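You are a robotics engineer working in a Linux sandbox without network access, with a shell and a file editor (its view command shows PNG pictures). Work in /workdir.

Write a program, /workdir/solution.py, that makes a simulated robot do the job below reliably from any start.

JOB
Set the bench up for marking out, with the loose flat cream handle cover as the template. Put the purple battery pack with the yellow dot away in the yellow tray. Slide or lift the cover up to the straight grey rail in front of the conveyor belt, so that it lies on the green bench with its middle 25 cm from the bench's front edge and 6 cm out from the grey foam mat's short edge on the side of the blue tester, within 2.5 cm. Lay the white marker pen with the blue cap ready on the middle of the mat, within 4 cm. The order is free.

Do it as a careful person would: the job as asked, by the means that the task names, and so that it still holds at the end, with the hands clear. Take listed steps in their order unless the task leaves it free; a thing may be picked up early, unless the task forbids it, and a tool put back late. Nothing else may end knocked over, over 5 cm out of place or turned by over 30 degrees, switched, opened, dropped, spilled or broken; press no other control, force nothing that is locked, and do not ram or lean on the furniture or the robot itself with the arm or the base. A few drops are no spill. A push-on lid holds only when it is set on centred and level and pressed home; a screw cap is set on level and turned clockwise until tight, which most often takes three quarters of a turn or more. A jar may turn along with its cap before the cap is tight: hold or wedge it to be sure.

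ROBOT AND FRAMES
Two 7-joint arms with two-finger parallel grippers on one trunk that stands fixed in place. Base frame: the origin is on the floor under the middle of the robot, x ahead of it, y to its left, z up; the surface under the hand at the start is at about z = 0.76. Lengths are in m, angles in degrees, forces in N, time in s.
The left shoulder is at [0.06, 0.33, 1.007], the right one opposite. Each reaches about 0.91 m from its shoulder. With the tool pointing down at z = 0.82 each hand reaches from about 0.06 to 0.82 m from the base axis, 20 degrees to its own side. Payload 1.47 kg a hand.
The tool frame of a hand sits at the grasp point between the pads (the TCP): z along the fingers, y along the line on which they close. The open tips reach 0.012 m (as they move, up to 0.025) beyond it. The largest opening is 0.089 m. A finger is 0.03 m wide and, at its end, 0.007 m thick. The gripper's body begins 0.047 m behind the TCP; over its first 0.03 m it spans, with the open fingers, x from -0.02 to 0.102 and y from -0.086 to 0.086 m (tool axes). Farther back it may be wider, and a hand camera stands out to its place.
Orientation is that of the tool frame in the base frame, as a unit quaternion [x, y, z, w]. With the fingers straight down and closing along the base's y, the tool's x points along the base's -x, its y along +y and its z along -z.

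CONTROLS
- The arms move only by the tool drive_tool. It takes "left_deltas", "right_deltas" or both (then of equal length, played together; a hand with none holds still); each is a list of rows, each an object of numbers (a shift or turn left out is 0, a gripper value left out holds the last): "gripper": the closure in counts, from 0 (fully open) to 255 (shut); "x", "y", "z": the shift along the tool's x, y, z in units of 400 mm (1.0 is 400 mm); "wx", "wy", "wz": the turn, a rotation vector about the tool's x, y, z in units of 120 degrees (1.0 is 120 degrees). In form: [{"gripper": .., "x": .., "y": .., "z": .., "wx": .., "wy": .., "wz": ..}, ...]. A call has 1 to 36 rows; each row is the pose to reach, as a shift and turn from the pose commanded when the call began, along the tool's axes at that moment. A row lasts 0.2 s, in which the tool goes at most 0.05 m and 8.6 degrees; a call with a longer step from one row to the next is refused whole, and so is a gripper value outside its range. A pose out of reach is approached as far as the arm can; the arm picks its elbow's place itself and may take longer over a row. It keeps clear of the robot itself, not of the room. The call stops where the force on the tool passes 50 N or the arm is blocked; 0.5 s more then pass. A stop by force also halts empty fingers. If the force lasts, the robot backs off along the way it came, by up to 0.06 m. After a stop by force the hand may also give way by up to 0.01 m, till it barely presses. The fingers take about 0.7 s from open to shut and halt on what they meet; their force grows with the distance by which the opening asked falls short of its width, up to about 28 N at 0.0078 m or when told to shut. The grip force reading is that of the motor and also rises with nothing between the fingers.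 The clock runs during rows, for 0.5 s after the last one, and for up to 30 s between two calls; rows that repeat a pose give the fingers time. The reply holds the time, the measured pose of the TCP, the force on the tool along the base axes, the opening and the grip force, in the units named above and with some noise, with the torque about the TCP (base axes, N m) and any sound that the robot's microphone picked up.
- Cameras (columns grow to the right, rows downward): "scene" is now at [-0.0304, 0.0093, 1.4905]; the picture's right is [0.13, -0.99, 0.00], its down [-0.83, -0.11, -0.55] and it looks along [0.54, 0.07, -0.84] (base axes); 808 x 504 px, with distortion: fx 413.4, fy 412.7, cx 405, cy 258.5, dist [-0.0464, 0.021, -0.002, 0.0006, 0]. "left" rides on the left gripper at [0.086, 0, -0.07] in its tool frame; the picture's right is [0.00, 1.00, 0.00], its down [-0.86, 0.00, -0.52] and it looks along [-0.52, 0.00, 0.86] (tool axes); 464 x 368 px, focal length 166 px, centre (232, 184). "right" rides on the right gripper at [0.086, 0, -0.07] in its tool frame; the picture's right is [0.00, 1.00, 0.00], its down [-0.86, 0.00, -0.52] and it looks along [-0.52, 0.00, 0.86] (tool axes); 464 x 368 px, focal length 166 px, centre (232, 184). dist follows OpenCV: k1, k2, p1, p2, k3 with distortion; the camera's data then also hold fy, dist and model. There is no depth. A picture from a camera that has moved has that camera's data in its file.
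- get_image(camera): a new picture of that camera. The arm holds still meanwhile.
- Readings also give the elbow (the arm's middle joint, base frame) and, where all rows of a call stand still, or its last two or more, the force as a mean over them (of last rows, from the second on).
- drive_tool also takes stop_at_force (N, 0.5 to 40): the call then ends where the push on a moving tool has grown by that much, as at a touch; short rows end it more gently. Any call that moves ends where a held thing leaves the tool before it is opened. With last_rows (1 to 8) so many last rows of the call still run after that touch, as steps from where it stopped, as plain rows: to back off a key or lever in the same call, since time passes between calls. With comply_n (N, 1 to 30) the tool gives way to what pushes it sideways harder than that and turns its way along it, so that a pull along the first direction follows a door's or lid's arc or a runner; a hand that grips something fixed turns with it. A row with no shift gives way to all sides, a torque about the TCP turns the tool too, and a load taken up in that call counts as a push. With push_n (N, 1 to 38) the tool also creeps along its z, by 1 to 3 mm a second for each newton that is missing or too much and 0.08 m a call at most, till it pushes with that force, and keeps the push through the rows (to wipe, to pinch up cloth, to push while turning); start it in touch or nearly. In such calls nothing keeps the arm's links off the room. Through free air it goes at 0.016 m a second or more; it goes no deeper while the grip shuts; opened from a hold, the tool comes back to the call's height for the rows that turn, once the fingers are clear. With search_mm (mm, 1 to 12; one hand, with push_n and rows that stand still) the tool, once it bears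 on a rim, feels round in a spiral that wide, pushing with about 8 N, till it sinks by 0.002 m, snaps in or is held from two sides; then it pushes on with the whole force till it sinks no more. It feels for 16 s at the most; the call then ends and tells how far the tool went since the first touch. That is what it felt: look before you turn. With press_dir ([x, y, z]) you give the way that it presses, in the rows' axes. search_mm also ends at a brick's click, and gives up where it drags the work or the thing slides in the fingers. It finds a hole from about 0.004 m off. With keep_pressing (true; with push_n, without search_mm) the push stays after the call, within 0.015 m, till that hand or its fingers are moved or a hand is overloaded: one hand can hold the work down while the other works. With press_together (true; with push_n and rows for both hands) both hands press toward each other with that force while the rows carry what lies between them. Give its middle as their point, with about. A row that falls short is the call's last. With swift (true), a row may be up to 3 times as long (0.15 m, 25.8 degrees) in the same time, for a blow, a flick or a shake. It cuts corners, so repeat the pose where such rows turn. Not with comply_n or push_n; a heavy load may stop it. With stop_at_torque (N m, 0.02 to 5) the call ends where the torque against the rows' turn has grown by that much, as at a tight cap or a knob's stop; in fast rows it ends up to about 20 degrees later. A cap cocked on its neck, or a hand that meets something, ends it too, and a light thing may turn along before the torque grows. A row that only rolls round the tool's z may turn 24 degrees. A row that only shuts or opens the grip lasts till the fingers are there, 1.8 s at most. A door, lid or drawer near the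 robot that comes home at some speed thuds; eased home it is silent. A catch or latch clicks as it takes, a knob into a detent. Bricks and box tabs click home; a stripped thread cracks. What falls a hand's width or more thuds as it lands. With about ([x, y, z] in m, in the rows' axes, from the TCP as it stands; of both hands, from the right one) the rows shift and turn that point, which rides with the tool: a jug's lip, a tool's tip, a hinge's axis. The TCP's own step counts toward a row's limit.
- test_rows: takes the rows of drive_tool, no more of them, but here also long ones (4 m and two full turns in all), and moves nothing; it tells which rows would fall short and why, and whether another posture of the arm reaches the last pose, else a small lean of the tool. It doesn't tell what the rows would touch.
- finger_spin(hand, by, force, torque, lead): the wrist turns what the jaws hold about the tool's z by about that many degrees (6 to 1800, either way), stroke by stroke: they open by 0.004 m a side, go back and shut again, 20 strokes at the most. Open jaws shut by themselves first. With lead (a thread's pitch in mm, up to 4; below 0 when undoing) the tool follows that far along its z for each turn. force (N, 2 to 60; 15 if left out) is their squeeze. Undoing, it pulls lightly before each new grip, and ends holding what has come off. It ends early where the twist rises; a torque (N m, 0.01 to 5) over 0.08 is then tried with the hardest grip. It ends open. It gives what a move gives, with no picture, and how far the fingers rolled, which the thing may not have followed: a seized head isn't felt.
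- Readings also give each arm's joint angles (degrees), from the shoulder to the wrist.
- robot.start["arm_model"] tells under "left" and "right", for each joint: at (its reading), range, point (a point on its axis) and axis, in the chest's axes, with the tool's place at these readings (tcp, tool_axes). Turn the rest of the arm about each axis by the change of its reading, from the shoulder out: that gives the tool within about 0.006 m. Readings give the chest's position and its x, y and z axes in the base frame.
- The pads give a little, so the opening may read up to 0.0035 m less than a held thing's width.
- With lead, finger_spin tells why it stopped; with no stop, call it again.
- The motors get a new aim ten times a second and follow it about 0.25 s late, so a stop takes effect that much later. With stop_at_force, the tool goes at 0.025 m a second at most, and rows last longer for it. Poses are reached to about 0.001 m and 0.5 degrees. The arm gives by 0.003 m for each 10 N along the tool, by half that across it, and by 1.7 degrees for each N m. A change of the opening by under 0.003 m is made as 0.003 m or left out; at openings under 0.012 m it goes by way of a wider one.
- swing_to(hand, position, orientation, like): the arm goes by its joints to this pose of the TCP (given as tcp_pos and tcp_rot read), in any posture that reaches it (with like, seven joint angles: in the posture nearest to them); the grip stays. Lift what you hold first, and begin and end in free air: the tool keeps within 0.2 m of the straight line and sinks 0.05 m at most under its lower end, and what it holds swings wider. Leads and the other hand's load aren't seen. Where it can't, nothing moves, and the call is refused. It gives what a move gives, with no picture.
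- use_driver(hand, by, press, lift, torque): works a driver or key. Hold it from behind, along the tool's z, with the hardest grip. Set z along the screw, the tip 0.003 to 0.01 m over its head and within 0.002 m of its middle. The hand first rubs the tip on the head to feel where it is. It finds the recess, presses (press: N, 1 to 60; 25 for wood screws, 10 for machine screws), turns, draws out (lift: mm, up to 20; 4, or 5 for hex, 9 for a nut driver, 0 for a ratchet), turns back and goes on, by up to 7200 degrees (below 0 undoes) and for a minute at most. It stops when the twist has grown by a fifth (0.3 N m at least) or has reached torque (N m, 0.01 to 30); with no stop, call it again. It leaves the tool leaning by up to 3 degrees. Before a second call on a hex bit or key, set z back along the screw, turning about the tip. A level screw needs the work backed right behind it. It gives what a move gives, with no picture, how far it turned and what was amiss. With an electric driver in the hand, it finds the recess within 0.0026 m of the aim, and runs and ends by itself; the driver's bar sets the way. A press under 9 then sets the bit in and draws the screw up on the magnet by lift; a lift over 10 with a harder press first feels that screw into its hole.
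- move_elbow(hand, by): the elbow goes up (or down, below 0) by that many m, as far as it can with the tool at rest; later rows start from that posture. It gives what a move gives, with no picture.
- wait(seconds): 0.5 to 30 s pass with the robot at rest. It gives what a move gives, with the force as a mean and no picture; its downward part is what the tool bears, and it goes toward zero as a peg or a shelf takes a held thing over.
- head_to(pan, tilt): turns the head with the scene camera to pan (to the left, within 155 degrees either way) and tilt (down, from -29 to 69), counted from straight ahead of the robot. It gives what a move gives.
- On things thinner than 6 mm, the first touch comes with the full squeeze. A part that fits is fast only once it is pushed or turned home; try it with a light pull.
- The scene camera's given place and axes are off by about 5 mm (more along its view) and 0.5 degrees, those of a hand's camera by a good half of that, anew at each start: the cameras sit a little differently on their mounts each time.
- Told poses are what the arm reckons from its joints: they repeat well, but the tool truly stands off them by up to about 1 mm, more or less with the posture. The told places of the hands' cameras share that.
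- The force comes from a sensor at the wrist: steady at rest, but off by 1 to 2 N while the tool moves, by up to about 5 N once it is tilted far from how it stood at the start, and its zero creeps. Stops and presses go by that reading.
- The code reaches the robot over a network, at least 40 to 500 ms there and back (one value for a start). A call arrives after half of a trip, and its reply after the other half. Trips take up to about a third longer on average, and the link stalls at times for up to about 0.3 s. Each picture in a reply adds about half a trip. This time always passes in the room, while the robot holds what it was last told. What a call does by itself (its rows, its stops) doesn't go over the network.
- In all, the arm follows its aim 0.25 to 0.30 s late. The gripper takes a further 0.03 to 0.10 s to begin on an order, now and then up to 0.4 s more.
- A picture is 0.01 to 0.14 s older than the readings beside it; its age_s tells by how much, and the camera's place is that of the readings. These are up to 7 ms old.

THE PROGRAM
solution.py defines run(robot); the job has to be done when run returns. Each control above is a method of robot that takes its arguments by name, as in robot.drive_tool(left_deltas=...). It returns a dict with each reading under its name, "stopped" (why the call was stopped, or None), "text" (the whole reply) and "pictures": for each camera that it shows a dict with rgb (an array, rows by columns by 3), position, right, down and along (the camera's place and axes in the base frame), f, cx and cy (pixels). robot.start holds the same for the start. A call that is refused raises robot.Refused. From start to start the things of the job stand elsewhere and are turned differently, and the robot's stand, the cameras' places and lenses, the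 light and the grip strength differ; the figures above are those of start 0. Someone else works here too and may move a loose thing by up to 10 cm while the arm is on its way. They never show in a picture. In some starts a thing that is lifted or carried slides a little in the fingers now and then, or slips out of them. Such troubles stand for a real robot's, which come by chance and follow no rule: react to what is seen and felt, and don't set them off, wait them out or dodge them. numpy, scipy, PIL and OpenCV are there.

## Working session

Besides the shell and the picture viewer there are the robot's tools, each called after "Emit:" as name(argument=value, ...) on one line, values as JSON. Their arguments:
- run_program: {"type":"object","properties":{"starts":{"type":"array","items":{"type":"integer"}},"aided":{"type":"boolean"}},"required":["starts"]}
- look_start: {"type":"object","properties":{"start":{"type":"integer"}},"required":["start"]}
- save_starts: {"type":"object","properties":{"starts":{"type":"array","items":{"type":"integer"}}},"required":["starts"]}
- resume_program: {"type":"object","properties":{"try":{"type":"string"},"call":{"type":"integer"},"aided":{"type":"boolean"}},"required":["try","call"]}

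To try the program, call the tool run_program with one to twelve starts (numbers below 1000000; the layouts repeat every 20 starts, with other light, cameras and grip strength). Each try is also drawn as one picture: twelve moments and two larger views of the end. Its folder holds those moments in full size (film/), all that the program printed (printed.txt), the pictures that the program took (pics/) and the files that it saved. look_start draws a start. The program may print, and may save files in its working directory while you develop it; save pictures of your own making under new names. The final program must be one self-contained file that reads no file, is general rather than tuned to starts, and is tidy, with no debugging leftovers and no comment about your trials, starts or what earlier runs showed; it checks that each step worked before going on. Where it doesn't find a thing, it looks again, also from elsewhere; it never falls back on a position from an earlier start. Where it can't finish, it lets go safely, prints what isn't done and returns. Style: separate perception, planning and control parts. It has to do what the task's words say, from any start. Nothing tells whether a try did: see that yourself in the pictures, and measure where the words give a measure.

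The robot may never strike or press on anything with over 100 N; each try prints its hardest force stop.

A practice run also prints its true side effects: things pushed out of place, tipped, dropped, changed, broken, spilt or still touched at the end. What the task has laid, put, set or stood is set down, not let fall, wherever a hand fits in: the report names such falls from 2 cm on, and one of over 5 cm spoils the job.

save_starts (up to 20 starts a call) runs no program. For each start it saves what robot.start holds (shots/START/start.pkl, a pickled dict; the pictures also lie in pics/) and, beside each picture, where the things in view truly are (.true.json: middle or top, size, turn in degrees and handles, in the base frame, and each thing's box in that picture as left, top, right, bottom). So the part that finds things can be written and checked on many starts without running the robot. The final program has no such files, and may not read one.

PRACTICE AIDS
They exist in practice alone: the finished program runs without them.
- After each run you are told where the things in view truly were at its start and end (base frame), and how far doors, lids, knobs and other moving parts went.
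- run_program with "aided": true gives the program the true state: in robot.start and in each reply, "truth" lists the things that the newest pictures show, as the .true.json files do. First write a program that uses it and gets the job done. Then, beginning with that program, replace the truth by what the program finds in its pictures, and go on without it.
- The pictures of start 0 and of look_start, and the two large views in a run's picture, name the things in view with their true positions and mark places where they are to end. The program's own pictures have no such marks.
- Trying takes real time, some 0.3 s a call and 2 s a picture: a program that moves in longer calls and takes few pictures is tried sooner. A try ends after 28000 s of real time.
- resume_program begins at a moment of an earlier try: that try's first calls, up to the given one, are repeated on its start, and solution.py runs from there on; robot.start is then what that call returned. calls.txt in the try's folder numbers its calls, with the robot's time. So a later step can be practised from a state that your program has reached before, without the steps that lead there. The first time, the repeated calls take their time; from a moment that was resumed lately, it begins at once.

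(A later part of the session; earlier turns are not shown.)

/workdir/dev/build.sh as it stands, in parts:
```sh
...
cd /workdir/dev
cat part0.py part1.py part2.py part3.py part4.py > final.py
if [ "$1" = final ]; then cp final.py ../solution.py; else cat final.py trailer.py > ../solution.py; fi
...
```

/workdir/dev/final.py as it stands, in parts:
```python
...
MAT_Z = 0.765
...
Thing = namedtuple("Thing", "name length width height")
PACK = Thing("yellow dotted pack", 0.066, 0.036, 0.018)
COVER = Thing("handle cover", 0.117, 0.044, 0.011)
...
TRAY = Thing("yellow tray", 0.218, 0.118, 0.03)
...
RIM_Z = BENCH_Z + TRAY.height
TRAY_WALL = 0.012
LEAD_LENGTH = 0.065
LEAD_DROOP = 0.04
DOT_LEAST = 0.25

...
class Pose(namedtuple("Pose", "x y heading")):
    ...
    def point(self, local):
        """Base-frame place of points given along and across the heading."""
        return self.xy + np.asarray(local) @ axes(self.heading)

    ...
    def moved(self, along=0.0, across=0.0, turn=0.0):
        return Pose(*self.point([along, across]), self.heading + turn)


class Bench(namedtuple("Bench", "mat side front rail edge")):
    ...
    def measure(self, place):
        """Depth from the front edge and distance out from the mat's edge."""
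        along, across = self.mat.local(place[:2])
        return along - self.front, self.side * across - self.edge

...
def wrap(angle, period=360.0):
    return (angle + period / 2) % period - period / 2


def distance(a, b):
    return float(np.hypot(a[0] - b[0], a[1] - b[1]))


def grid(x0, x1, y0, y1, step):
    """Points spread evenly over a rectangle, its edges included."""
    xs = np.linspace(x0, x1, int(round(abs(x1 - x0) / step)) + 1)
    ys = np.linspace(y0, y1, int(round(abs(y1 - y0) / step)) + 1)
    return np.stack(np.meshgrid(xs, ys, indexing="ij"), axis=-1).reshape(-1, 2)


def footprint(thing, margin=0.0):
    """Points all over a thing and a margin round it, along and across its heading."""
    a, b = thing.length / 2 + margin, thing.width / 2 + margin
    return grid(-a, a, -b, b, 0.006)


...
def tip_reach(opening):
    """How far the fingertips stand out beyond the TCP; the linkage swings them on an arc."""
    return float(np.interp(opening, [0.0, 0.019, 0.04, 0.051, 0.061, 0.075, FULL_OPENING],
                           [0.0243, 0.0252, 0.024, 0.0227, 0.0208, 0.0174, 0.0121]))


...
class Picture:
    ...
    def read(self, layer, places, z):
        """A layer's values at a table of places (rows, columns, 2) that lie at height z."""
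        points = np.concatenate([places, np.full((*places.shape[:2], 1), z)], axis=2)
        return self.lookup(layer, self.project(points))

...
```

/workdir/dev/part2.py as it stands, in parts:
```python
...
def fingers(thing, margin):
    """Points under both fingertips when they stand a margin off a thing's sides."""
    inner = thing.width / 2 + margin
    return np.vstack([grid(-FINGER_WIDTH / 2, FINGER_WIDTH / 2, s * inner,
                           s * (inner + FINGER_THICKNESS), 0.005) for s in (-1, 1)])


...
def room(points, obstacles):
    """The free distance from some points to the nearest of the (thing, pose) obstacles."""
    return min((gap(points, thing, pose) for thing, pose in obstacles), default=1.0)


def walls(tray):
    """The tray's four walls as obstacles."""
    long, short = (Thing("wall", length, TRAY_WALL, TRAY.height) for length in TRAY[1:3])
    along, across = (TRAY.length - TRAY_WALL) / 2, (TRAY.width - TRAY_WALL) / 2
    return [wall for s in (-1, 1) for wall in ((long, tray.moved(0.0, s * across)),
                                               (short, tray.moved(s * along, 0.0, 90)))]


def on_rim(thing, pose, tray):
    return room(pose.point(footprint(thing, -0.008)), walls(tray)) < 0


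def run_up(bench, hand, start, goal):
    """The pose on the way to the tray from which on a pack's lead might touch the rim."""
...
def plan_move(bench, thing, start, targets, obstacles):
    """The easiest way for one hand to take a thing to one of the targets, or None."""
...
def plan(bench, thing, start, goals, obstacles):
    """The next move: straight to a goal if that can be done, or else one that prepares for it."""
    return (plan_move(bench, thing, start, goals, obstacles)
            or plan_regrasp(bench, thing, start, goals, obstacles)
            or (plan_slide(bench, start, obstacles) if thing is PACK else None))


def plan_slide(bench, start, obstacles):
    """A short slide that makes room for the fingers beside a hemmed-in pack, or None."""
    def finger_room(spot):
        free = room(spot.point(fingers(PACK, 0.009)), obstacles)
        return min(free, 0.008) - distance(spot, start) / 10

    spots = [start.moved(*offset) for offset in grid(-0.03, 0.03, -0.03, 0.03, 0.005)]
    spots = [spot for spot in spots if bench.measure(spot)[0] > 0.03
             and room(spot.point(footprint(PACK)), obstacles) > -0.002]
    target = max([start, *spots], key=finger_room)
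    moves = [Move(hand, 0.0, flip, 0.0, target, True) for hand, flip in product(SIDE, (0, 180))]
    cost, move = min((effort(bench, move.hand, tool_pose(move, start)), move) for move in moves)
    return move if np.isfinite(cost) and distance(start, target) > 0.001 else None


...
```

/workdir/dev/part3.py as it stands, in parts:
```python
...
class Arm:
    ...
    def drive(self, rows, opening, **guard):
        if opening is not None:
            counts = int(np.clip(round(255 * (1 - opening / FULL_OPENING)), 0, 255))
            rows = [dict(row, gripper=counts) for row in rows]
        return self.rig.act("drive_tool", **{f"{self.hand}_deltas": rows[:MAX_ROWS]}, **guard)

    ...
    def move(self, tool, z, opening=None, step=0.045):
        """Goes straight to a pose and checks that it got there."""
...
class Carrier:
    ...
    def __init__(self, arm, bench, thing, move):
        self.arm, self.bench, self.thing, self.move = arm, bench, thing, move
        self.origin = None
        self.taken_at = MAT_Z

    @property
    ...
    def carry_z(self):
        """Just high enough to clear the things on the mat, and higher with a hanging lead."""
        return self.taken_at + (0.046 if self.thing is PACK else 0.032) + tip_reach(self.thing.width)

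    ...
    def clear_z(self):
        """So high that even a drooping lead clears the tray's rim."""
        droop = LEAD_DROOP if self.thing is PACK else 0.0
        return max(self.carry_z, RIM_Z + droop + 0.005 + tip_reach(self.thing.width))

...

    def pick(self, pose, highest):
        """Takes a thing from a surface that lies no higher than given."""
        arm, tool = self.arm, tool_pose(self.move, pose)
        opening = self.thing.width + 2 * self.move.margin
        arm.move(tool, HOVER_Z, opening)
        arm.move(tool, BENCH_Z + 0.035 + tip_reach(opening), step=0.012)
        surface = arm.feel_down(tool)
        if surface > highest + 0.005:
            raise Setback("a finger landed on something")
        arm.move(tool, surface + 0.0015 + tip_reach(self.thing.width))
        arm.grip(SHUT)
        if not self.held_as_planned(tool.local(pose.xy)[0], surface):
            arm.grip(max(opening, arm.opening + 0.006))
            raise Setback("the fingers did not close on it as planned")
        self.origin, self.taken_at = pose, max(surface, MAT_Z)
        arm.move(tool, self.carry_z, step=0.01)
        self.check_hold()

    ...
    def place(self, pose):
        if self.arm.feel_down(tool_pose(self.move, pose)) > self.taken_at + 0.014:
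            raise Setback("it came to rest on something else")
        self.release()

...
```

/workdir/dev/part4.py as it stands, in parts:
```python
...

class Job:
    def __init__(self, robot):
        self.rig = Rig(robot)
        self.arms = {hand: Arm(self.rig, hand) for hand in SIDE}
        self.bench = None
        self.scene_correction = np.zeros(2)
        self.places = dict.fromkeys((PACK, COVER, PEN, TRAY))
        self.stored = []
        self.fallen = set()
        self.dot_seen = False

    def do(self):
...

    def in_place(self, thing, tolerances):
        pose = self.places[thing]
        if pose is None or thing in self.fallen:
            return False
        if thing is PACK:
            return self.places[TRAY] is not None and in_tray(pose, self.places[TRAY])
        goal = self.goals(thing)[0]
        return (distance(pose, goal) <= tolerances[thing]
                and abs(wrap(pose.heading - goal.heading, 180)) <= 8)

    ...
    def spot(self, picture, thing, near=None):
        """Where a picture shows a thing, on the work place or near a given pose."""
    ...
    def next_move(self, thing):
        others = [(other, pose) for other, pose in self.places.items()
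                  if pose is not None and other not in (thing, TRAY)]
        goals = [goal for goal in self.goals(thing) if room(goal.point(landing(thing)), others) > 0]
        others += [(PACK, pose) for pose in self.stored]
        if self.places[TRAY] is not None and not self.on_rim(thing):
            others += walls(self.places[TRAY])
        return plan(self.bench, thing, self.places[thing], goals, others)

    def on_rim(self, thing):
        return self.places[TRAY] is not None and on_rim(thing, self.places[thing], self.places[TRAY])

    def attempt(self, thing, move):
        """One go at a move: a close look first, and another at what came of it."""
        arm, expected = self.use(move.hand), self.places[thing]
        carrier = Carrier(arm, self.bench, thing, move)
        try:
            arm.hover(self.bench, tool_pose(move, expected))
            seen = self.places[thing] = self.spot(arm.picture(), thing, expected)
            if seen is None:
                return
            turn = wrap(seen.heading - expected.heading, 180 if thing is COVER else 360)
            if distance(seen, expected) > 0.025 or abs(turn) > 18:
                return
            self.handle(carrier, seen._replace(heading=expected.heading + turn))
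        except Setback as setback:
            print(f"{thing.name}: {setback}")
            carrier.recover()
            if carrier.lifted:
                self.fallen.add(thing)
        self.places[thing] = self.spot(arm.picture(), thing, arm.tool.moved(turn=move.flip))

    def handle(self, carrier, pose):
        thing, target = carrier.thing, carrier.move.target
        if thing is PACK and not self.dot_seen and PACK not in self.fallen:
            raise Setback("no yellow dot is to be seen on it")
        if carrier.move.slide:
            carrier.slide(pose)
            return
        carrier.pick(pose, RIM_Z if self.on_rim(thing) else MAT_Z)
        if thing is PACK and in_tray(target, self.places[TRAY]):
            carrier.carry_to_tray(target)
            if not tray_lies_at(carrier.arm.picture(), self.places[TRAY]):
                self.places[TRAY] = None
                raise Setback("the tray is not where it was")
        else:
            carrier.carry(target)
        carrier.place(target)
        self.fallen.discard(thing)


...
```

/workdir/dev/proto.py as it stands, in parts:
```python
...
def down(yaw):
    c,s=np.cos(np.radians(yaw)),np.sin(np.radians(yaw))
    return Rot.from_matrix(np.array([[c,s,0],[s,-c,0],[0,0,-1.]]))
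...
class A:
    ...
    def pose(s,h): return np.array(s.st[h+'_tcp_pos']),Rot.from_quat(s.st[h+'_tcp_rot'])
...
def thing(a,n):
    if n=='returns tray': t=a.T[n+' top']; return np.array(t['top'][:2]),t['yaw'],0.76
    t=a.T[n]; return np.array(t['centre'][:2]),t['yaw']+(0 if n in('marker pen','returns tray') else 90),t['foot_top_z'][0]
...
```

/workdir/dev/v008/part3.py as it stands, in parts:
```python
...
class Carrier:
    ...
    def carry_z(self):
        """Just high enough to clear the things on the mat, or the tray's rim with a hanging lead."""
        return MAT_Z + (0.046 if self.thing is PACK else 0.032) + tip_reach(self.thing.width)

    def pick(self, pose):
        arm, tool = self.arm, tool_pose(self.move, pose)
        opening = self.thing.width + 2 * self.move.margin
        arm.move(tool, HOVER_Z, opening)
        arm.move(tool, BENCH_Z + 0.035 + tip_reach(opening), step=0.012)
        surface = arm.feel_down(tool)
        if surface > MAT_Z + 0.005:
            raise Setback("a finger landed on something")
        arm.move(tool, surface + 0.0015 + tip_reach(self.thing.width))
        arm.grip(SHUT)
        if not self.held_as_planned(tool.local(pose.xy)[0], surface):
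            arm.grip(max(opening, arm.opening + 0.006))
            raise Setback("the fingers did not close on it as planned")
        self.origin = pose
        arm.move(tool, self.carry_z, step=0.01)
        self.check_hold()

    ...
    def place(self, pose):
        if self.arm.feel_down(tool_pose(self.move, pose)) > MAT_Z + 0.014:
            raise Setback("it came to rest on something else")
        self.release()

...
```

View /workdir/dev/o.png

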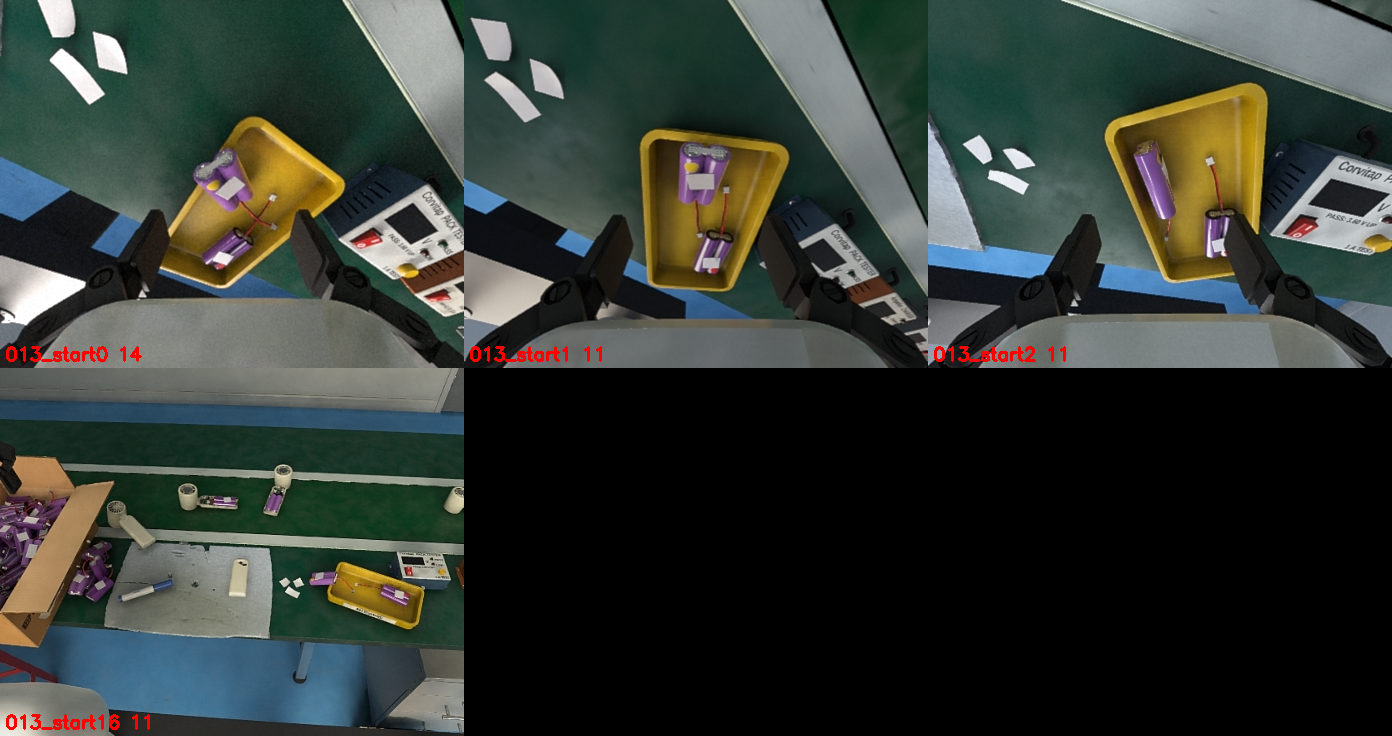

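```bash
cd /workdir/dev; python3 - <<'EOF'
def sub(f, a, b):
    s = open(f).read(); assert s.count(a) == 1, (f, a, s.count(a)); open(f, 'w').write(s.replace(a, b))
sub('part2.py', '''def on_rim(thing, pose, tray):
    return room(pose.point(footprint(thing, -0.008)), walls(tray)) < 0


''', '')
sub('part2.py', '''    return (plan_move(bench, thing, start, goals, obstacles)
            or plan_regrasp''', '''    if thing is PACK and room(start.point(footprint(PACK)), obstacles) < 0.001:
        return plan_slide(bench, start, obstacles)
    return (plan_move(bench, thing, start, goals, obstacles)
            or plan_regrasp''')
sub('part2.py', '''    """A short slide that makes room for the fingers beside a hemmed-in pack, or None."""
    def finger_room(spot):
        free = room(spot.point(fingers(PACK, 0.009)), obstacles)
        return min(free, 0.008) - distance(spot, start) / 10

    spots = [start.moved(*offset) for offset in grid(-0.03, 0.03, -0.03, 0.03, 0.005)]
    spots = [spot for spot in spots if bench.measure(spot)[0] > 0.03
             and room(spot.point(footprint(PACK)), obstacles) > -0.002]
    target = max([start, *spots], key=finger_room)
''', '''    """A short slide that frees a leaning or hemmed-in pack for the fingers, or None."""
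    needed = np.vstack([footprint(PACK), fingers(PACK, 0.009)])

    def merit(spot):
        return min(room(spot.point(needed), obstacles), 0.008) - distance(spot, start) / 10

    spots = [start.moved(*offset) for offset in grid(-0.035, 0.035, -0.035, 0.035, 0.005)]
    target = max([start, *(spot for spot in spots if bench.measure(spot)[0] > 0.03)], key=merit)
''')
sub('part3.py', '''        self.taken_at = MAT_Z
''', '')
sub('part3.py', 'return self.taken_at + (0.046', 'return MAT_Z + (0.046')
sub('part3.py', '''    def pick(self, pose, highest):
        """Takes a thing from a surface that lies no higher than given."""
''', '''    def pick(self, pose):
''')
sub('part3.py', 'surface > highest + 0.005', 'surface > MAT_Z + 0.005')
sub('part3.py', 'self.origin, self.taken_at = pose, max(surface, MAT_Z)', 'self.origin = pose')
sub('part3.py', 'self.taken_at + 0.014', 'MAT_Z + 0.014')
sub('part3.py', 'return max(self.carry_z, RIM_Z + droop + 0.005 + tip_reach(self.thing.width))', 'return RIM_Z + max(droop + 0.005, 0.01) + tip_reach(self.thing.width)')
sub('part4.py', ''' is not None and not self.on_rim(thing):''', ''' is not None:''')
sub('part4.py', '''    def on_rim(self, thing):
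        return self.places[TRAY] is not None and on_rim(thing, self.places[thing], self.places[TRAY])

''', '')
sub('part4.py', 'carrier.pick(pose, RIM_Z if self.on_rim(thing) else MAT_Z)', 'carrier.pick(pose)')
sub('part4.py', '''            if distance(seen, expected) > 0.025 or abs(turn) > 18:
                return
''', '''            if move.slide:
                turn = 0.0
            if distance(seen, expected) > 0.025 or abs(turn) > 18:
                return
''')
EOF
./build.sh; (cat final.py trailer.py; echo "DROPS={7.4:(0,-0.04,70),-5.2:(-0.05,0,0),2.8:(0,-0.04,0),3.3:(-0.066,0,0),-13.2:0.045,-10.9:0.1}"; cat exp2.py) > ../solution.py; python3 -c "import sys; sys.path.insert(0,'/workdir'); import solution"
```

```text
1170 final.py
```

Emit:
run_program(starts=[0,1,2,16])

```text
start 0: the program ran to its end; ended at 256 s after 139 calls; force stops 0; side effects: none; picture: runs/014_start0/film.png
truly, at the start (base frame, m): yellow dotted pack middle [0.418, 0.097, 0.774], turned -16.0 degrees; returns tray top [0.487, -0.242, 0.762], turned -176.0 degrees; handle cover middle [0.47, 0.325, 0.771], turned -90.0 degrees; rail right of the mat top [0.645, -0.035, 0.76], turned -90.0 degrees; marker pen middle [0.601, 0.13, 0.774], turned 152.0 degrees; foam mat top [0.52, 0.19, 0.765], turned -90.0 degrees; right flap of the carton of battery packs middle [0.522, 0.464, 0.922], turned to 170.1 degrees (shut 0.0, open 170.0); backing paper middle [0.523, -0.058, 0.761], its own corners [[0.507, -0.069, 0.76], [0.523, -0.077, 0.76], [0.537, -0.048, 0.768], [0.522, -0.039, 0.763]], 100% lying open; returns tray middle [0.487, -0.242, 0.775], turned -176.0 degrees; red dotted pack middle [0.442, -0.269, 0.773], turned -93.0 degrees; backing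 paper middle [0.554, -0.073, 0.761], its own corners [[0.54, -0.068, 0.76], [0.549, -0.087, 0.76], [0.566, -0.077, 0.767], [0.559, -0.059, 0.76]], 100% lying open; backing paper middle [0.554, -0.038, 0.761], its own corners [[0.556, -0.023, 0.76], [0.538, -0.036, 0.76], [0.552, -0.052, 0.767], [0.569, -0.041, 0.76]], 100% lying open; tester power switch middle [0.573, -0.343, 0.807], turned to -0.0 degrees (shut 0.0, open 24.0); battery pack middle [0.495, 0.429, 0.769], turned -117.0 degrees; battery pack middle [0.542, 0.438, 0.793], turned 170.0 degrees; battery pack middle [0.506, 0.554, 0.885], turned -78.0 degrees
truly, at the end (base frame, m): yellow dotted pack middle [0.536, -0.228, 0.773], turned 94.0 degrees; returns tray top [0.488, -0.243, 0.762], turned -176.0 degrees; handle cover middle [0.47, 0.325, 0.771], turned -90.0 degrees; rail right of the mat top [0.645, -0.035, 0.76], turned -90.0 degrees; marker pen middle [0.601, 0.13, 0.774], turned 152.0 degrees; foam mat top [0.52, 0.19, 0.765], turned -90.0 degrees; near flap of the carton of battery packs middle [0.333, 0.631, 0.963], turned to 92.0 degrees (shut 0.0, open 120.0); right flap of the carton of battery packs middle [0.522, 0.464, 0.922], turned to 170.1 degrees (shut 0.0, open 170.0); battery pack middle [0.506, 0.554, 0.885], turned -78.0 degrees; battery pack middle [0.54, 0.591, 0.886], turned 123.0 degrees; battery pack middle [0.458, 0.593, 0.855], turned 60.0 degrees; battery pack middle [0.401, 0.652, 0.874], turned 31.0 degrees; battery pack middle [0.371, 0.602, 0.851], turned 87.0 degrees; battery pack middle [0.57, 0.558, 0.874], turned -67.0 degrees; battery pack middle [0.436, 0.584, 0.837], turned 38.0 degrees; battery pack middle [0.596, 0.589, 0.894], turned -2.0 degrees
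truly, parts that move: right flap of the carton of battery packs turns from 0 (shut) to 170 (open) degrees: 170.1 at the start, 170.1 to 170.1 on the way, 170.1 at the end; tester power switch turns from 0 (shut) to 24 (open) degrees: -0 at the start, -0 to -0 on the way, -0 at the end; near flap of the carton of battery packs turns from 0 (shut) to 120 (open) degrees: 92 at the start, 92 to 92 on the way, 92 at the end; test button slides from 0 (shut) to 4 (open) mm: -0 at the start, -0 to -0 on the way, -0 at the end; charger power switch turns from 0 (shut) to 24 (open) degrees: -0 at the start, -0 to -0 on the way, -0 at the end; gauge vane turns from 0 (shut) to 360 (open) degrees: 0 at the start, 0 to 0 on the way, 0 at the end

start 1: the program ran to its end; ended at 123 s after 64 calls; force stops 0; side effects: none; picture: runs/014_start1/film.png
truly, at the start (base frame, m): yellow dotted pack middle [0.368, 0.218, 0.774], turned 162.0 degrees; returns tray top [0.481, -0.209, 0.762], turned -144.0 degrees; handle cover middle [0.434, 0.317, 0.771], turned -90.0 degrees; rail right of the mat top [0.595, 0.015, 0.76], turned -90.0 degrees; marker pen middle [0.516, 0.161, 0.774], turned 53.0 degrees; foam mat top [0.47, 0.24, 0.765], turned -90.0 degrees; right flap of the carton of battery packs middle [0.472, 0.514, 0.922], turned to 170.1 degrees (shut 0.0, open 170.0); battery plug middle [0.534, 0.592, 0.903], turned 56.0 degrees; battery pack middle [0.492, 0.488, 0.793], turned 170.0 degrees; backing paper middle [0.473, -0.008, 0.761], its own corners [[0.457, -0.019, 0.76], [0.473, -0.027, 0.76], [0.487, 0.002, 0.768], [0.472, 0.011, 0.763]], 100% lying open; backing paper middle [0.504, -0.022, 0.761], its own corners [[0.49, -0.018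, 0.76], [0.499, -0.036, 0.76], [0.516, -0.027, 0.767], [0.509, -0.008, 0.76]], 100% lying open; battery pack middle [0.456, 0.604, 0.885], turned -78.0 degrees; backing paper middle [0.504, 0.012, 0.761], its own corners [[0.506, 0.027, 0.76], [0.488, 0.014, 0.76], [0.502, -0.002, 0.767], [0.519, 0.01, 0.76]], 100% lying open; battery pack middle [0.52, 0.608, 0.874], turned -67.0 degrees; battery pack middle [0.445, 0.479, 0.769], turned -117.0 degrees; battery pack middle [0.558, 0.516, 0.787], turned -108.0 degrees
truly, at the end (base frame, m): yellow dotted pack middle [0.515, -0.171, 0.773], turned 126.0 degrees; returns tray top [0.481, -0.209, 0.762], turned -144.0 degrees; handle cover middle [0.434, 0.317, 0.771], turned -90.0 degrees; rail right of the mat top [0.595, 0.015, 0.76], turned -90.0 degrees; marker pen middle [0.516, 0.161, 0.774], turned 53.0 degrees; foam mat top [0.47, 0.24, 0.765], turned -90.0 degrees; right flap of the carton of battery packs middle [0.472, 0.514, 0.922], turned to 170.1 degrees (shut 0.0, open 170.0); battery pack middle [0.456, 0.604, 0.885], turned -78.0 degrees; near flap of the carton of battery packs middle [0.283, 0.682, 0.963], turned to 92.0 degrees (shut 0.0, open 120.0); battery pack middle [0.49, 0.641, 0.886], turned 123.0 degrees; battery pack middle [0.52, 0.608, 0.874], turned -67.0 degrees; battery pack middle [0.546, 0.64, 0.894], turned -2.0 degrees; battery pack middle [0.408, 0.644, 0.855], turned 60.0 degrees; gauge vane middle [0.475, -0.7, 0.894], turned to 0.0 degrees (shut 0.0, open 360.0); battery pack middle [0.385, 0.634, 0.837], turned 38.0 degrees; battery pack middle [0.458, 0.668, 0.854], turned 74.0 degrees
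truly, parts that move: right flap of the carton of battery packs turns from 0 (shut) to 170 (open) degrees: 170.1 at the start, 170.1 to 170.1 on the way, 170.1 at the end; gauge vane turns from 0 (shut) to 360 (open) degrees: 0 at the start, 0 to 0 on the way, 0 at the end; near flap of the carton of battery packs turns from 0 (shut) to 120 (open) degrees: 92 at the start, 92 to 92 on the way, 92 at the end; charger power switch turns from 0 (shut) to 24 (open) degrees: -0 at the start, -0 to -0 on the way, -0 at the end; test button slides from 0 (shut) to 4 (open) mm: -0 at the start, -0 to -0 on the way, -0 at the end; tester power switch turns from 0 (shut) to 24 (open) degrees: -0 at the start, -0 to -0 on the way, -0 at the end

start 2: the program ran to its end; ended at 187 s after 100 calls; force stops 0; side effects: none; picture: runs/014_start2/film.png
truly, at the start (base frame, m): yellow dotted pack middle [0.46, 0.078, 0.774], turned 171.0 degrees; returns tray top [0.547, -0.209, 0.762], turned -151.0 degrees; handle cover middle [0.433, 0.16, 0.771], turned -90.0 degrees; rail right of the mat top [0.645, 0.015, 0.76], turned -90.0 degrees; marker pen middle [0.436, 0.315, 0.774], turned -133.0 degrees; foam mat top [0.52, 0.24, 0.765], turned -90.0 degrees; returns tray middle [0.547, -0.209, 0.775], turned -151.0 degrees; red dotted pack middle [0.517, -0.252, 0.773], turned -68.0 degrees; backing paper middle [0.523, -0.008, 0.761], its own corners [[0.507, -0.019, 0.76], [0.523, -0.027, 0.76], [0.537, 0.002, 0.768], [0.522, 0.011, 0.763]], 100% lying open; tester power switch middle [0.573, -0.293, 0.807], turned to -0.0 degrees (shut 0.0, open 24.0); backing paper middle [0.554, -0.023, 0.761], its own corners [[0.54, -0.018, 0.76], [0.549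, -0.037, 0.76], [0.566, -0.027, 0.767], [0.559, -0.009, 0.76]], 100% lying open; backing paper middle [0.554, 0.012, 0.761], its own corners [[0.556, 0.027, 0.76], [0.538, 0.014, 0.76], [0.552, -0.002, 0.767], [0.569, 0.009, 0.76]], 100% lying open; right flap of the carton of battery packs middle [0.522, 0.514, 0.922], turned to 170.1 degrees (shut 0.0, open 170.0); test button middle [0.576, -0.375, 0.809], slid to -0.0 (shut 0.0, open 0.004); battery pack middle [0.495, 0.479, 0.769], turned -117.0 degrees; battery pack middle [0.542, 0.488, 0.793], turned 170.0 degrees
truly, at the end (base frame, m): yellow dotted pack middle [0.585, -0.176, 0.773], turned 119.0 degrees; returns tray top [0.546, -0.209, 0.762], turned -151.0 degrees; handle cover middle [0.433, 0.16, 0.771], turned -90.0 degrees; rail right of the mat top [0.645, 0.015, 0.76], turned -90.0 degrees; marker pen middle [0.436, 0.315, 0.774], turned -133.0 degrees; foam mat top [0.52, 0.24, 0.765], turned -90.0 degrees; right flap of the carton of battery packs middle [0.522, 0.514, 0.922], turned to 170.1 degrees (shut 0.0, open 170.0); near flap of the carton of battery packs middle [0.333, 0.681, 0.963], turned to 92.0 degrees (shut 0.0, open 120.0); battery pack middle [0.506, 0.604, 0.885], turned -78.0 degrees; battery pack middle [0.54, 0.641, 0.886], turned 123.0 degrees; battery pack middle [0.458, 0.643, 0.855], turned 60.0 degrees; battery pack middle [0.57, 0.608, 0.874], turned -67.0 degrees; battery pack middle [0.371, 0.652, 0.851], turned 87.0 degrees; battery pack middle [0.436, 0.634, 0.837], turned 38.0 degrees; battery pack middle [0.596, 0.639, 0.894], turned -2.0 degrees; battery pack middle [0.401, 0.702, 0.874], turned 31.0 degrees
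truly, parts that move: tester power switch turns from 0 (shut) to 24 (open) degrees: -0 at the start, -0 to -0 on the way, -0 at the end; right flap of the carton of battery packs turns from 0 (shut) to 170 (open) degrees: 170.1 at the start, 170.1 to 170.1 on the way, 170.1 at the end; test button slides from 0 (shut) to 4 (open) mm: -0 at the start, -0 to -0 on the way, -0 at the end; near flap of the carton of battery packs turns from 0 (shut) to 120 (open) degrees: 92 at the start, 92 to 92 on the way, 92 at the end; gauge vane turns from 0 (shut) to 360 (open) degrees: 0 at the start, 0 to 0 on the way, 0 at the end; charger power switch turns from 0 (shut) to 24 (open) degrees: -0 at the start, -0 to -0 on the way, -0 at the end

start 16: the program ran to its end; ended at 118 s after 73 calls; force stops 0; side effects: none; picture: runs/014_start16/film.png
truly, at the start (base frame, m): yellow dotted pack middle [0.361, 0.138, 0.774], turned 35.0 degrees; returns tray top [0.468, -0.258, 0.762], turned -111.0 degrees; handle cover middle [0.508, 0.08, 0.771], turned -90.0 degrees; rail right of the mat top [0.595, -0.035, 0.76], turned -90.0 degrees; marker pen middle [0.444, 0.307, 0.774], turned -64.0 degrees; foam mat top [0.47, 0.19, 0.765], turned -90.0 degrees; right flap of the carton of battery packs middle [0.472, 0.464, 0.922], turned to 170.1 degrees (shut 0.0, open 170.0); tester power switch middle [0.523, -0.343, 0.807], turned to -0.0 degrees (shut 0.0, open 24.0); plug of the red dotted pack middle [0.506, -0.22, 0.766], turned -10.0 degrees; returns tray middle [0.468, -0.258, 0.775], turned -111.0 degrees; red dotted pack middle [0.473, -0.31, 0.773], turned -28.0 degrees; backing paper middle [0.504, -0.073, 0.761], its own corners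 [[0.49, -0.068, 0.76], [0.499, -0.087, 0.76], [0.516, -0.077, 0.767], [0.509, -0.059, 0.76]], 100% lying open; test button middle [0.526, -0.425, 0.809], slid to -0.0 (shut 0.0, open 0.004); backing paper middle [0.504, -0.038, 0.761], its own corners [[0.506, -0.023, 0.76], [0.488, -0.036, 0.76], [0.502, -0.052, 0.767], [0.519, -0.041, 0.76]], 100% lying open; backing paper middle [0.473, -0.058, 0.761], its own corners [[0.457, -0.069, 0.76], [0.473, -0.077, 0.76], [0.487, -0.048, 0.768], [0.472, -0.039, 0.763]], 100% lying open; battery pack middle [0.492, 0.438, 0.793], turned 170.0 degrees
truly, at the end (base frame, m): yellow dotted pack middle [0.475, -0.21, 0.773], turned 159.0 degrees; returns tray top [0.468, -0.258, 0.762], turned -111.0 degrees; handle cover middle [0.508, 0.08, 0.771], turned -90.0 degrees; rail right of the mat top [0.595, -0.035, 0.76], turned -90.0 degrees; marker pen middle [0.444, 0.307, 0.774], turned -64.0 degrees; foam mat top [0.47, 0.19, 0.765], turned -90.0 degrees; right flap of the carton of battery packs middle [0.472, 0.464, 0.922], turned to 170.1 degrees (shut 0.0, open 170.0); battery pack middle [0.456, 0.554, 0.885], turned -78.0 degrees; near flap of the carton of battery packs middle [0.283, 0.631, 0.963], turned to 92.0 degrees (shut 0.0, open 120.0); battery plug middle [0.413, 0.603, 0.881], turned 70.0 degrees; battery pack middle [0.49, 0.591, 0.886], turned 123.0 degrees; battery pack middle [0.52, 0.558, 0.874], turned -67.0 degrees; battery plug middle [0.37, 0.583, 0.865], turned 112.0 degrees; battery pack middle [0.546, 0.589, 0.894], turned -2.0 degrees; battery pack middle [0.408, 0.593, 0.855], turned 60.0 degrees; battery pack middle [0.458, 0.618, 0.854], turned 74.0 degrees
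truly, parts that move: right flap of the carton of battery packs turns from 0 (shut) to 170 (open) degrees: 170.1 at the start, 170.1 to 170.1 on the way, 170.1 at the end; tester power switch turns from 0 (shut) to 24 (open) degrees: -0 at the start, -0 to -0 on the way, -0 at the end; test button slides from 0 (shut) to 4 (open) mm: -0 at the start, -0 to -0 on the way, -0 at the end; near flap of the carton of battery packs turns from 0 (shut) to 120 (open) degrees: 92 at the start, 92 to 92 on the way, 92 at the end
```

```bash
cd /workdir/dev; sed -n '/^def walls/,/^def cover_goal/p;/^def plan(/,$p' part2.py; sed -n '/^class Carrier/,$p' part3.py; sed -n '/def spot/,$p' part4.py
```

```text
def walls(tray):
    """The tray's four walls as obstacles."""
    long, short = (Thing("wall", length, TRAY_WALL, TRAY.height) for length in TRAY[1:3])
    along, across = (TRAY.length - TRAY_WALL) / 2, (TRAY.width - TRAY_WALL) / 2
    return [wall for s in (-1, 1) for wall in ((long, tray.moved(0.0, s * across)),
                                               (short, tray.moved(s * along, 0.0, 90)))]


def run_up(bench, hand, start, goal):
    """The pose on the way to the tray from which on a pack's lead might touch the rim."""
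    first, last = (np.array(gate(bench, hand, tool)) for tool in (start, goal))
    share = min(1.0, RIM_RUN_UP / max(distance(first, last), 0.001))
    return Pose(*(last + share * (first - last)))


def cover_goal(bench):
def plan(bench, thing, start, goals, obstacles):
    """The next move: straight to a goal if that can be done, or else one that prepares for it."""
    if thing is PACK and room(start.point(footprint(PACK)), obstacles) < 0.001:
        return plan_slide(bench, start, obstacles)
    return (plan_move(bench, thing, start, goals, obstacles)
            or plan_regrasp(bench, thing, start, goals, obstacles)
            or (plan_slide(bench, start, obstacles) if thing is PACK else None))


def plan_slide(bench, start, obstacles):
    """A short slide that frees a leaning or hemmed-in pack for the fingers, or None."""
    needed = np.vstack([footprint(PACK), fingers(PACK, 0.009)])

    def merit(spot):
        return min(room(spot.point(needed), obstacles), 0.008) - distance(spot, start) / 10

    spots = [start.moved(*offset) for offset in grid(-0.035, 0.035, -0.035, 0.035, 0.005)]
    target = max([start, *(spot for spot in spots if bench.measure(spot)[0] > 0.03)], key=merit)
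    moves = [Move(hand, 0.0, flip, 0.0, target, True) for hand, flip in product(SIDE, (0, 180))]
    cost, move = min((effort(bench, move.hand, tool_pose(move, start)), move) for move in moves)
    return move if np.isfinite(cost) and distance(start, target) > 0.001 else None


def plan_regrasp(bench, thing, start, goals, obstacles):
    """A move to a free spot on the mat from which a goal is easily reached, or None."""
    spots = [bench.place(depth, out, turn) for depth, out in grid(0.08, 0.2, -0.25, -0.07, 0.03)
             for turn in range(0, 360, 45)]
    spots = [spot for spot in spots if room(spot.point(landing(thing)), obstacles) > 0.015]
    spots = [spot for spot in spots if easily_moved(bench, spot, goals)]
    return plan_move(bench, thing, start, spots, obstacles)


def easily_moved(bench, start, goals):
    """Whether one hand can go from start to a goal with reach and wrist travel to spare."""
    for hand, flip in product(SIDE, (0, 180)):
        move = Move(hand, 0.0, flip, 0.0, start)
        if (effort(bench, hand, tool_pose(move, start)) < 0.7
                and any(np.isfinite(effort(bench, hand, tool_pose(move, goal))) for goal in goals)):
            return True
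    return False
class Carrier:
    """Carries out one planned move of one thing."""

    def __init__(self, arm, bench, thing, move):
        self.arm, self.bench, self.thing, self.move = arm, bench, thing, move
        self.origin = None

    @property
    def lifted(self):
        """Whether the thing was taken up and has not been set down since."""
        return self.origin is not None

    @property
    def holding(self):
        return self.lifted and self.arm.opening > self.thing.height / 2

    @property
    def carry_z(self):
        """Just high enough to clear the things on the mat, and higher with a hanging lead."""
        return MAT_Z + (0.046 if self.thing is PACK else 0.032) + tip_reach(self.thing.width)

    @property
    def clear_z(self):
        """So high that even a drooping lead clears the tray's rim."""
        droop = LEAD_DROOP if self.thing is PACK else 0.0
        return RIM_Z + max(droop + 0.005, 0.01) + tip_reach(self.thing.width)

    def slide(self, pose):
        """Draws the thing over to the target with the shut fingertips pressed lightly on its top."""
        arm, tool = self.arm, tool_pose(self.move, pose)
        arm.move(tool, HOVER_Z, SHUT)
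        if arm.feel_down(tool) < BENCH_Z + self.thing.height / 2:
            raise Setback("the fingertips missed its top")
        end = Pose(*self.move.target.xy, tool.heading)
        arm.drive(arm.rows_to(end, arm.position[2], 0.004), None, push_n=SLIDE_FORCE)
        arm.withdraw()

    def pick(self, pose):
        arm, tool = self.arm, tool_pose(self.move, pose)
        opening = self.thing.width + 2 * self.move.margin
        arm.move(tool, HOVER_Z, opening)
        arm.move(tool, BENCH_Z + 0.035 + tip_reach(opening), step=0.012)
        surface = arm.feel_down(tool)
        if surface > MAT_Z + 0.005:
            raise Setback("a finger landed on something")
        arm.move(tool, surface + 0.0015 + tip_reach(self.thing.width))
        arm.grip(SHUT)
        if not self.held_as_planned(tool.local(pose.xy)[0], surface):
            arm.grip(max(opening, arm.opening + 0.006))
            raise Setback("the fingers did not close on it as planned")
        self.origin = pose
        arm.move(tool, self.carry_z, step=0.01)
        self.check_hold()

    def held_as_planned(self, planned_shift, surface):
        if abs(self.arm.opening - self.thing.width) > 0.005:
            return False
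        shift = held_shift(self.arm.picture(), self.thing, self.arm.tool, surface)
        return shift is not None and abs(shift - planned_shift) < 0.015

    def check_hold(self):
        if not self.holding:
            raise Setback("it left the fingers")

    def carry(self, pose):
        self.arm.glide(self.bench, tool_pose(self.move, pose), self.carry_z, 0.025)
        self.check_hold()

    def carry_high(self, pose):
        arm, goal = self.arm, tool_pose(self.move, pose)
        arm.move(arm.tool, self.clear_z, step=0.012)
        arm.glide(self.bench, goal, self.clear_z, 0.025)
        arm.move(goal, self.carry_z, step=0.012)
        self.check_hold()

    def carry_to_tray(self, pose):
        """Low for as long as the rim is far off, and high for the last stretch."""
        arm, goal = self.arm, tool_pose(self.move, pose)
        if distance(arm.tool, goal) > RIM_RUN_UP:
            arm.glide(self.bench, run_up(self.bench, arm.hand, arm.tool, goal), self.carry_z, 0.025)
        self.carry_high(pose)

    def place(self, pose):
        if self.arm.feel_down(tool_pose(self.move, pose)) > MAT_Z + 0.014:
            raise Setback("it came to rest on something else")
        self.release()

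    def release(self):
        self.origin = None
        self.arm.grip(self.arm.opening + 0.01)
        self.arm.withdraw()

    def recover(self):
        """Sets a thing that is still held back where it came from, and clears the hand."""
        if self.holding:
            with suppress(Setback):
                self.carry_high(self.origin)
        if self.holding:
            with suppress(Setback):
                self.arm.feel_down(self.arm.tool)
            self.release()
        else:
            self.arm.withdraw()
    def spot(self, picture, thing, near=None):
        """Where a picture shows a thing, on the work place or near a given pose."""
        area = self.bench.area(0.03 - MAT.length, 0.45 if thing is PACK else 0.2)
        if near is not None:
            area = overlap(area, around(near, 0.15))
        if thing is PEN:
            return find(picture, PEN, area)
        if thing is COVER:
            return find_cover(picture, area, self.bench)
        for dot, pose in find_packs(picture, area):
            if any(coincide(PACK, pose, other) for other in self.stored):
                continue
            if dot < DOT_LEAST and near is not None:
                return pose._replace(heading=near.heading + wrap(pose.heading - near.heading, 180))
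            self.dot_seen = dot >= DOT_LEAST
            return pose
        return None

    def search(self, thing):
        for picture in self.views():
            self.places[thing] = self.spot(picture, thing)
            if self.places[thing] is not None:
                return

    def take_stock(self):
        """Looks over the whole bench and notes what is not where it was last measured."""
        scene = self.overview()
        tray = find(scene, TRAY, self.bench.area(0.0, 0.5))
        if tray and self.places[TRAY] and distance(tray, self.places[TRAY]) > 0.025:
            self.measure_tray()
        for thing in (PACK, COVER, PEN):
            known, seen = self.places[thing], self.spot(scene, thing)
            if known is None or seen is None or distance(known, seen) > 0.018:
                self.places[thing] = seen

    def bring(self, thing):
        """Moves a thing to its goal, starting afresh from a new look after every setback."""
        for _ in range(ATTEMPTS):
            if thing is PACK and self.places[TRAY] is None:
                self.measure_tray()
            if self.places[thing] is None:
                self.search(thing)
            if self.places[thing] is None or (thing is PACK and self.places[TRAY] is None):
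                return
            if self.in_place(thing, AIM):
                return
            move = self.next_move(thing)
            if move is None:
                return
            self.attempt(thing, move)

    def next_move(self, thing):
        others = [(other, pose) for other, pose in self.places.items()
                  if pose is not None and other not in (thing, TRAY)]
        goals = [goal for goal in self.goals(thing) if room(goal.point(landing(thing)), others) > 0]
        others += [(PACK, pose) for pose in self.stored]
        if self.places[TRAY] is not None:
            others += walls(self.places[TRAY])
        return plan(self.bench, thing, self.places[thing], goals, others)

    def attempt(self, thing, move):
        """One go at a move: a close look first, and another at what came of it."""
        arm, expected = self.use(move.hand), self.places[thing]
        carrier = Carrier(arm, self.bench, thing, move)
        try:
            arm.hover(self.bench, tool_pose(move, expected))
            seen = self.places[thing] = self.spot(arm.picture(), thing, expected)
            if seen is None:
                return
            turn = wrap(seen.heading - expected.heading, 180 if thing is COVER else 360)
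            if move.slide:
                turn = 0.0
            if distance(seen, expected) > 0.025 or abs(turn) > 18:
                return
            self.handle(carrier, seen._replace(heading=expected.heading + turn))
        except Setback as setback:
            print(f"{thing.name}: {setback}")
            carrier.recover()
            if carrier.lifted:
                self.fallen.add(thing)
        self.places[thing] = self.spot(arm.picture(), thing, arm.tool.moved(turn=move.flip))

    def handle(self, carrier, pose):
        thing, target = carrier.thing, carrier.move.target
        if thing is PACK and not self.dot_seen and PACK not in self.fallen:
            raise Setback("no yellow dot is to be seen on it")
        if carrier.move.slide:
            carrier.slide(pose)
            return
        carrier.pick(pose)
        if thing is PACK and in_tray(target, self.places[TRAY]):
            carrier.carry_to_tray(target)
            if not tray_lies_at(carrier.arm.picture(), self.places[TRAY]):
                self.places[TRAY] = None
                raise Setback("the tray is not where it was")
        else:
            carrier.carry(target)
        carrier.place(target)
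        self.fallen.discard(thing)


def run(robot):
    job = Job(robot)
    try:
        job.do()
    except Setback as setback:
        print(f"Stopped early: {setback}")
        with suppress(Setback):
            job.park()
    undone = job.undone(ALLOWED)
    for thing in undone:
        print(f"Not done: the {thing.name} has not been set down in its place.")
    if not undone:
        print("Done: the pack is in the tray, the cover at the rail and the pen on the mat.")
```

```bash
cd /workdir/dev; python3 - <<'EOF'
def sub(f, a, b):
    s = open(f).read(); assert s.count(a) == 1, (f, a, s.count(a)); open(f, 'w').write(s.replace(a, b))
sub('part2.py', '''    long, short = (Thing("wall", length, TRAY_WALL, TRAY.height) for length in TRAY[1:3])
''', '''    long, short = (Thing("wall", size, TRAY_WALL, TRAY.height) for size in (TRAY.length, TRAY.width))
''')
sub('part3.py', '''        droop = LEAD_DROOP if self.thing is PACK else 0.0
        return RIM_Z + max(droop + 0.005, 0.01) + tip_reach(self.thing.width)
''', '''        droop = LEAD_DROOP if self.thing is PACK else 0.0
        return RIM_Z + droop + 0.007 + tip_reach(self.thing.width)
''')
sub('part0.py', 'LEAD_DROOP = 0.04\n', 'LEAD_DROOP = 0.038\n')
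sub('part4.py', '''            turn = wrap(seen.heading - expected.heading, 180 if thing is COVER else 360)
            if move.slide:
                turn = 0.0
''', '''            period = 180 if thing is COVER else 360
            turn = 0.0 if move.slide else wrap(seen.heading - expected.heading, period)
''')
sub('part4.py', '''    def handle(self, carrier, pose):
''', '''    def handle(self, carrier, pose):
        """Slides a thing, or takes it up, carries it and sets it down."""
''')
sub('part4.py', '''class Job:
''', '''class Job:
    """What is known of the bench and the things on it, and the order of the work."""

''')
sub('part4.py', '''    def in_place(self, thing, tolerances):
''', '''    def in_place(self, thing, tolerances):
        """Whether a thing lies at its goal; one that fell there has yet to be set down."""
''')
EOF
./build.sh final; cmp final.py ../solution.py; grep -n -i "debug\|trial\|start [0-9]\|TODO\|open(\|truth" ../solution.py
```

```text
1173 final.py
```

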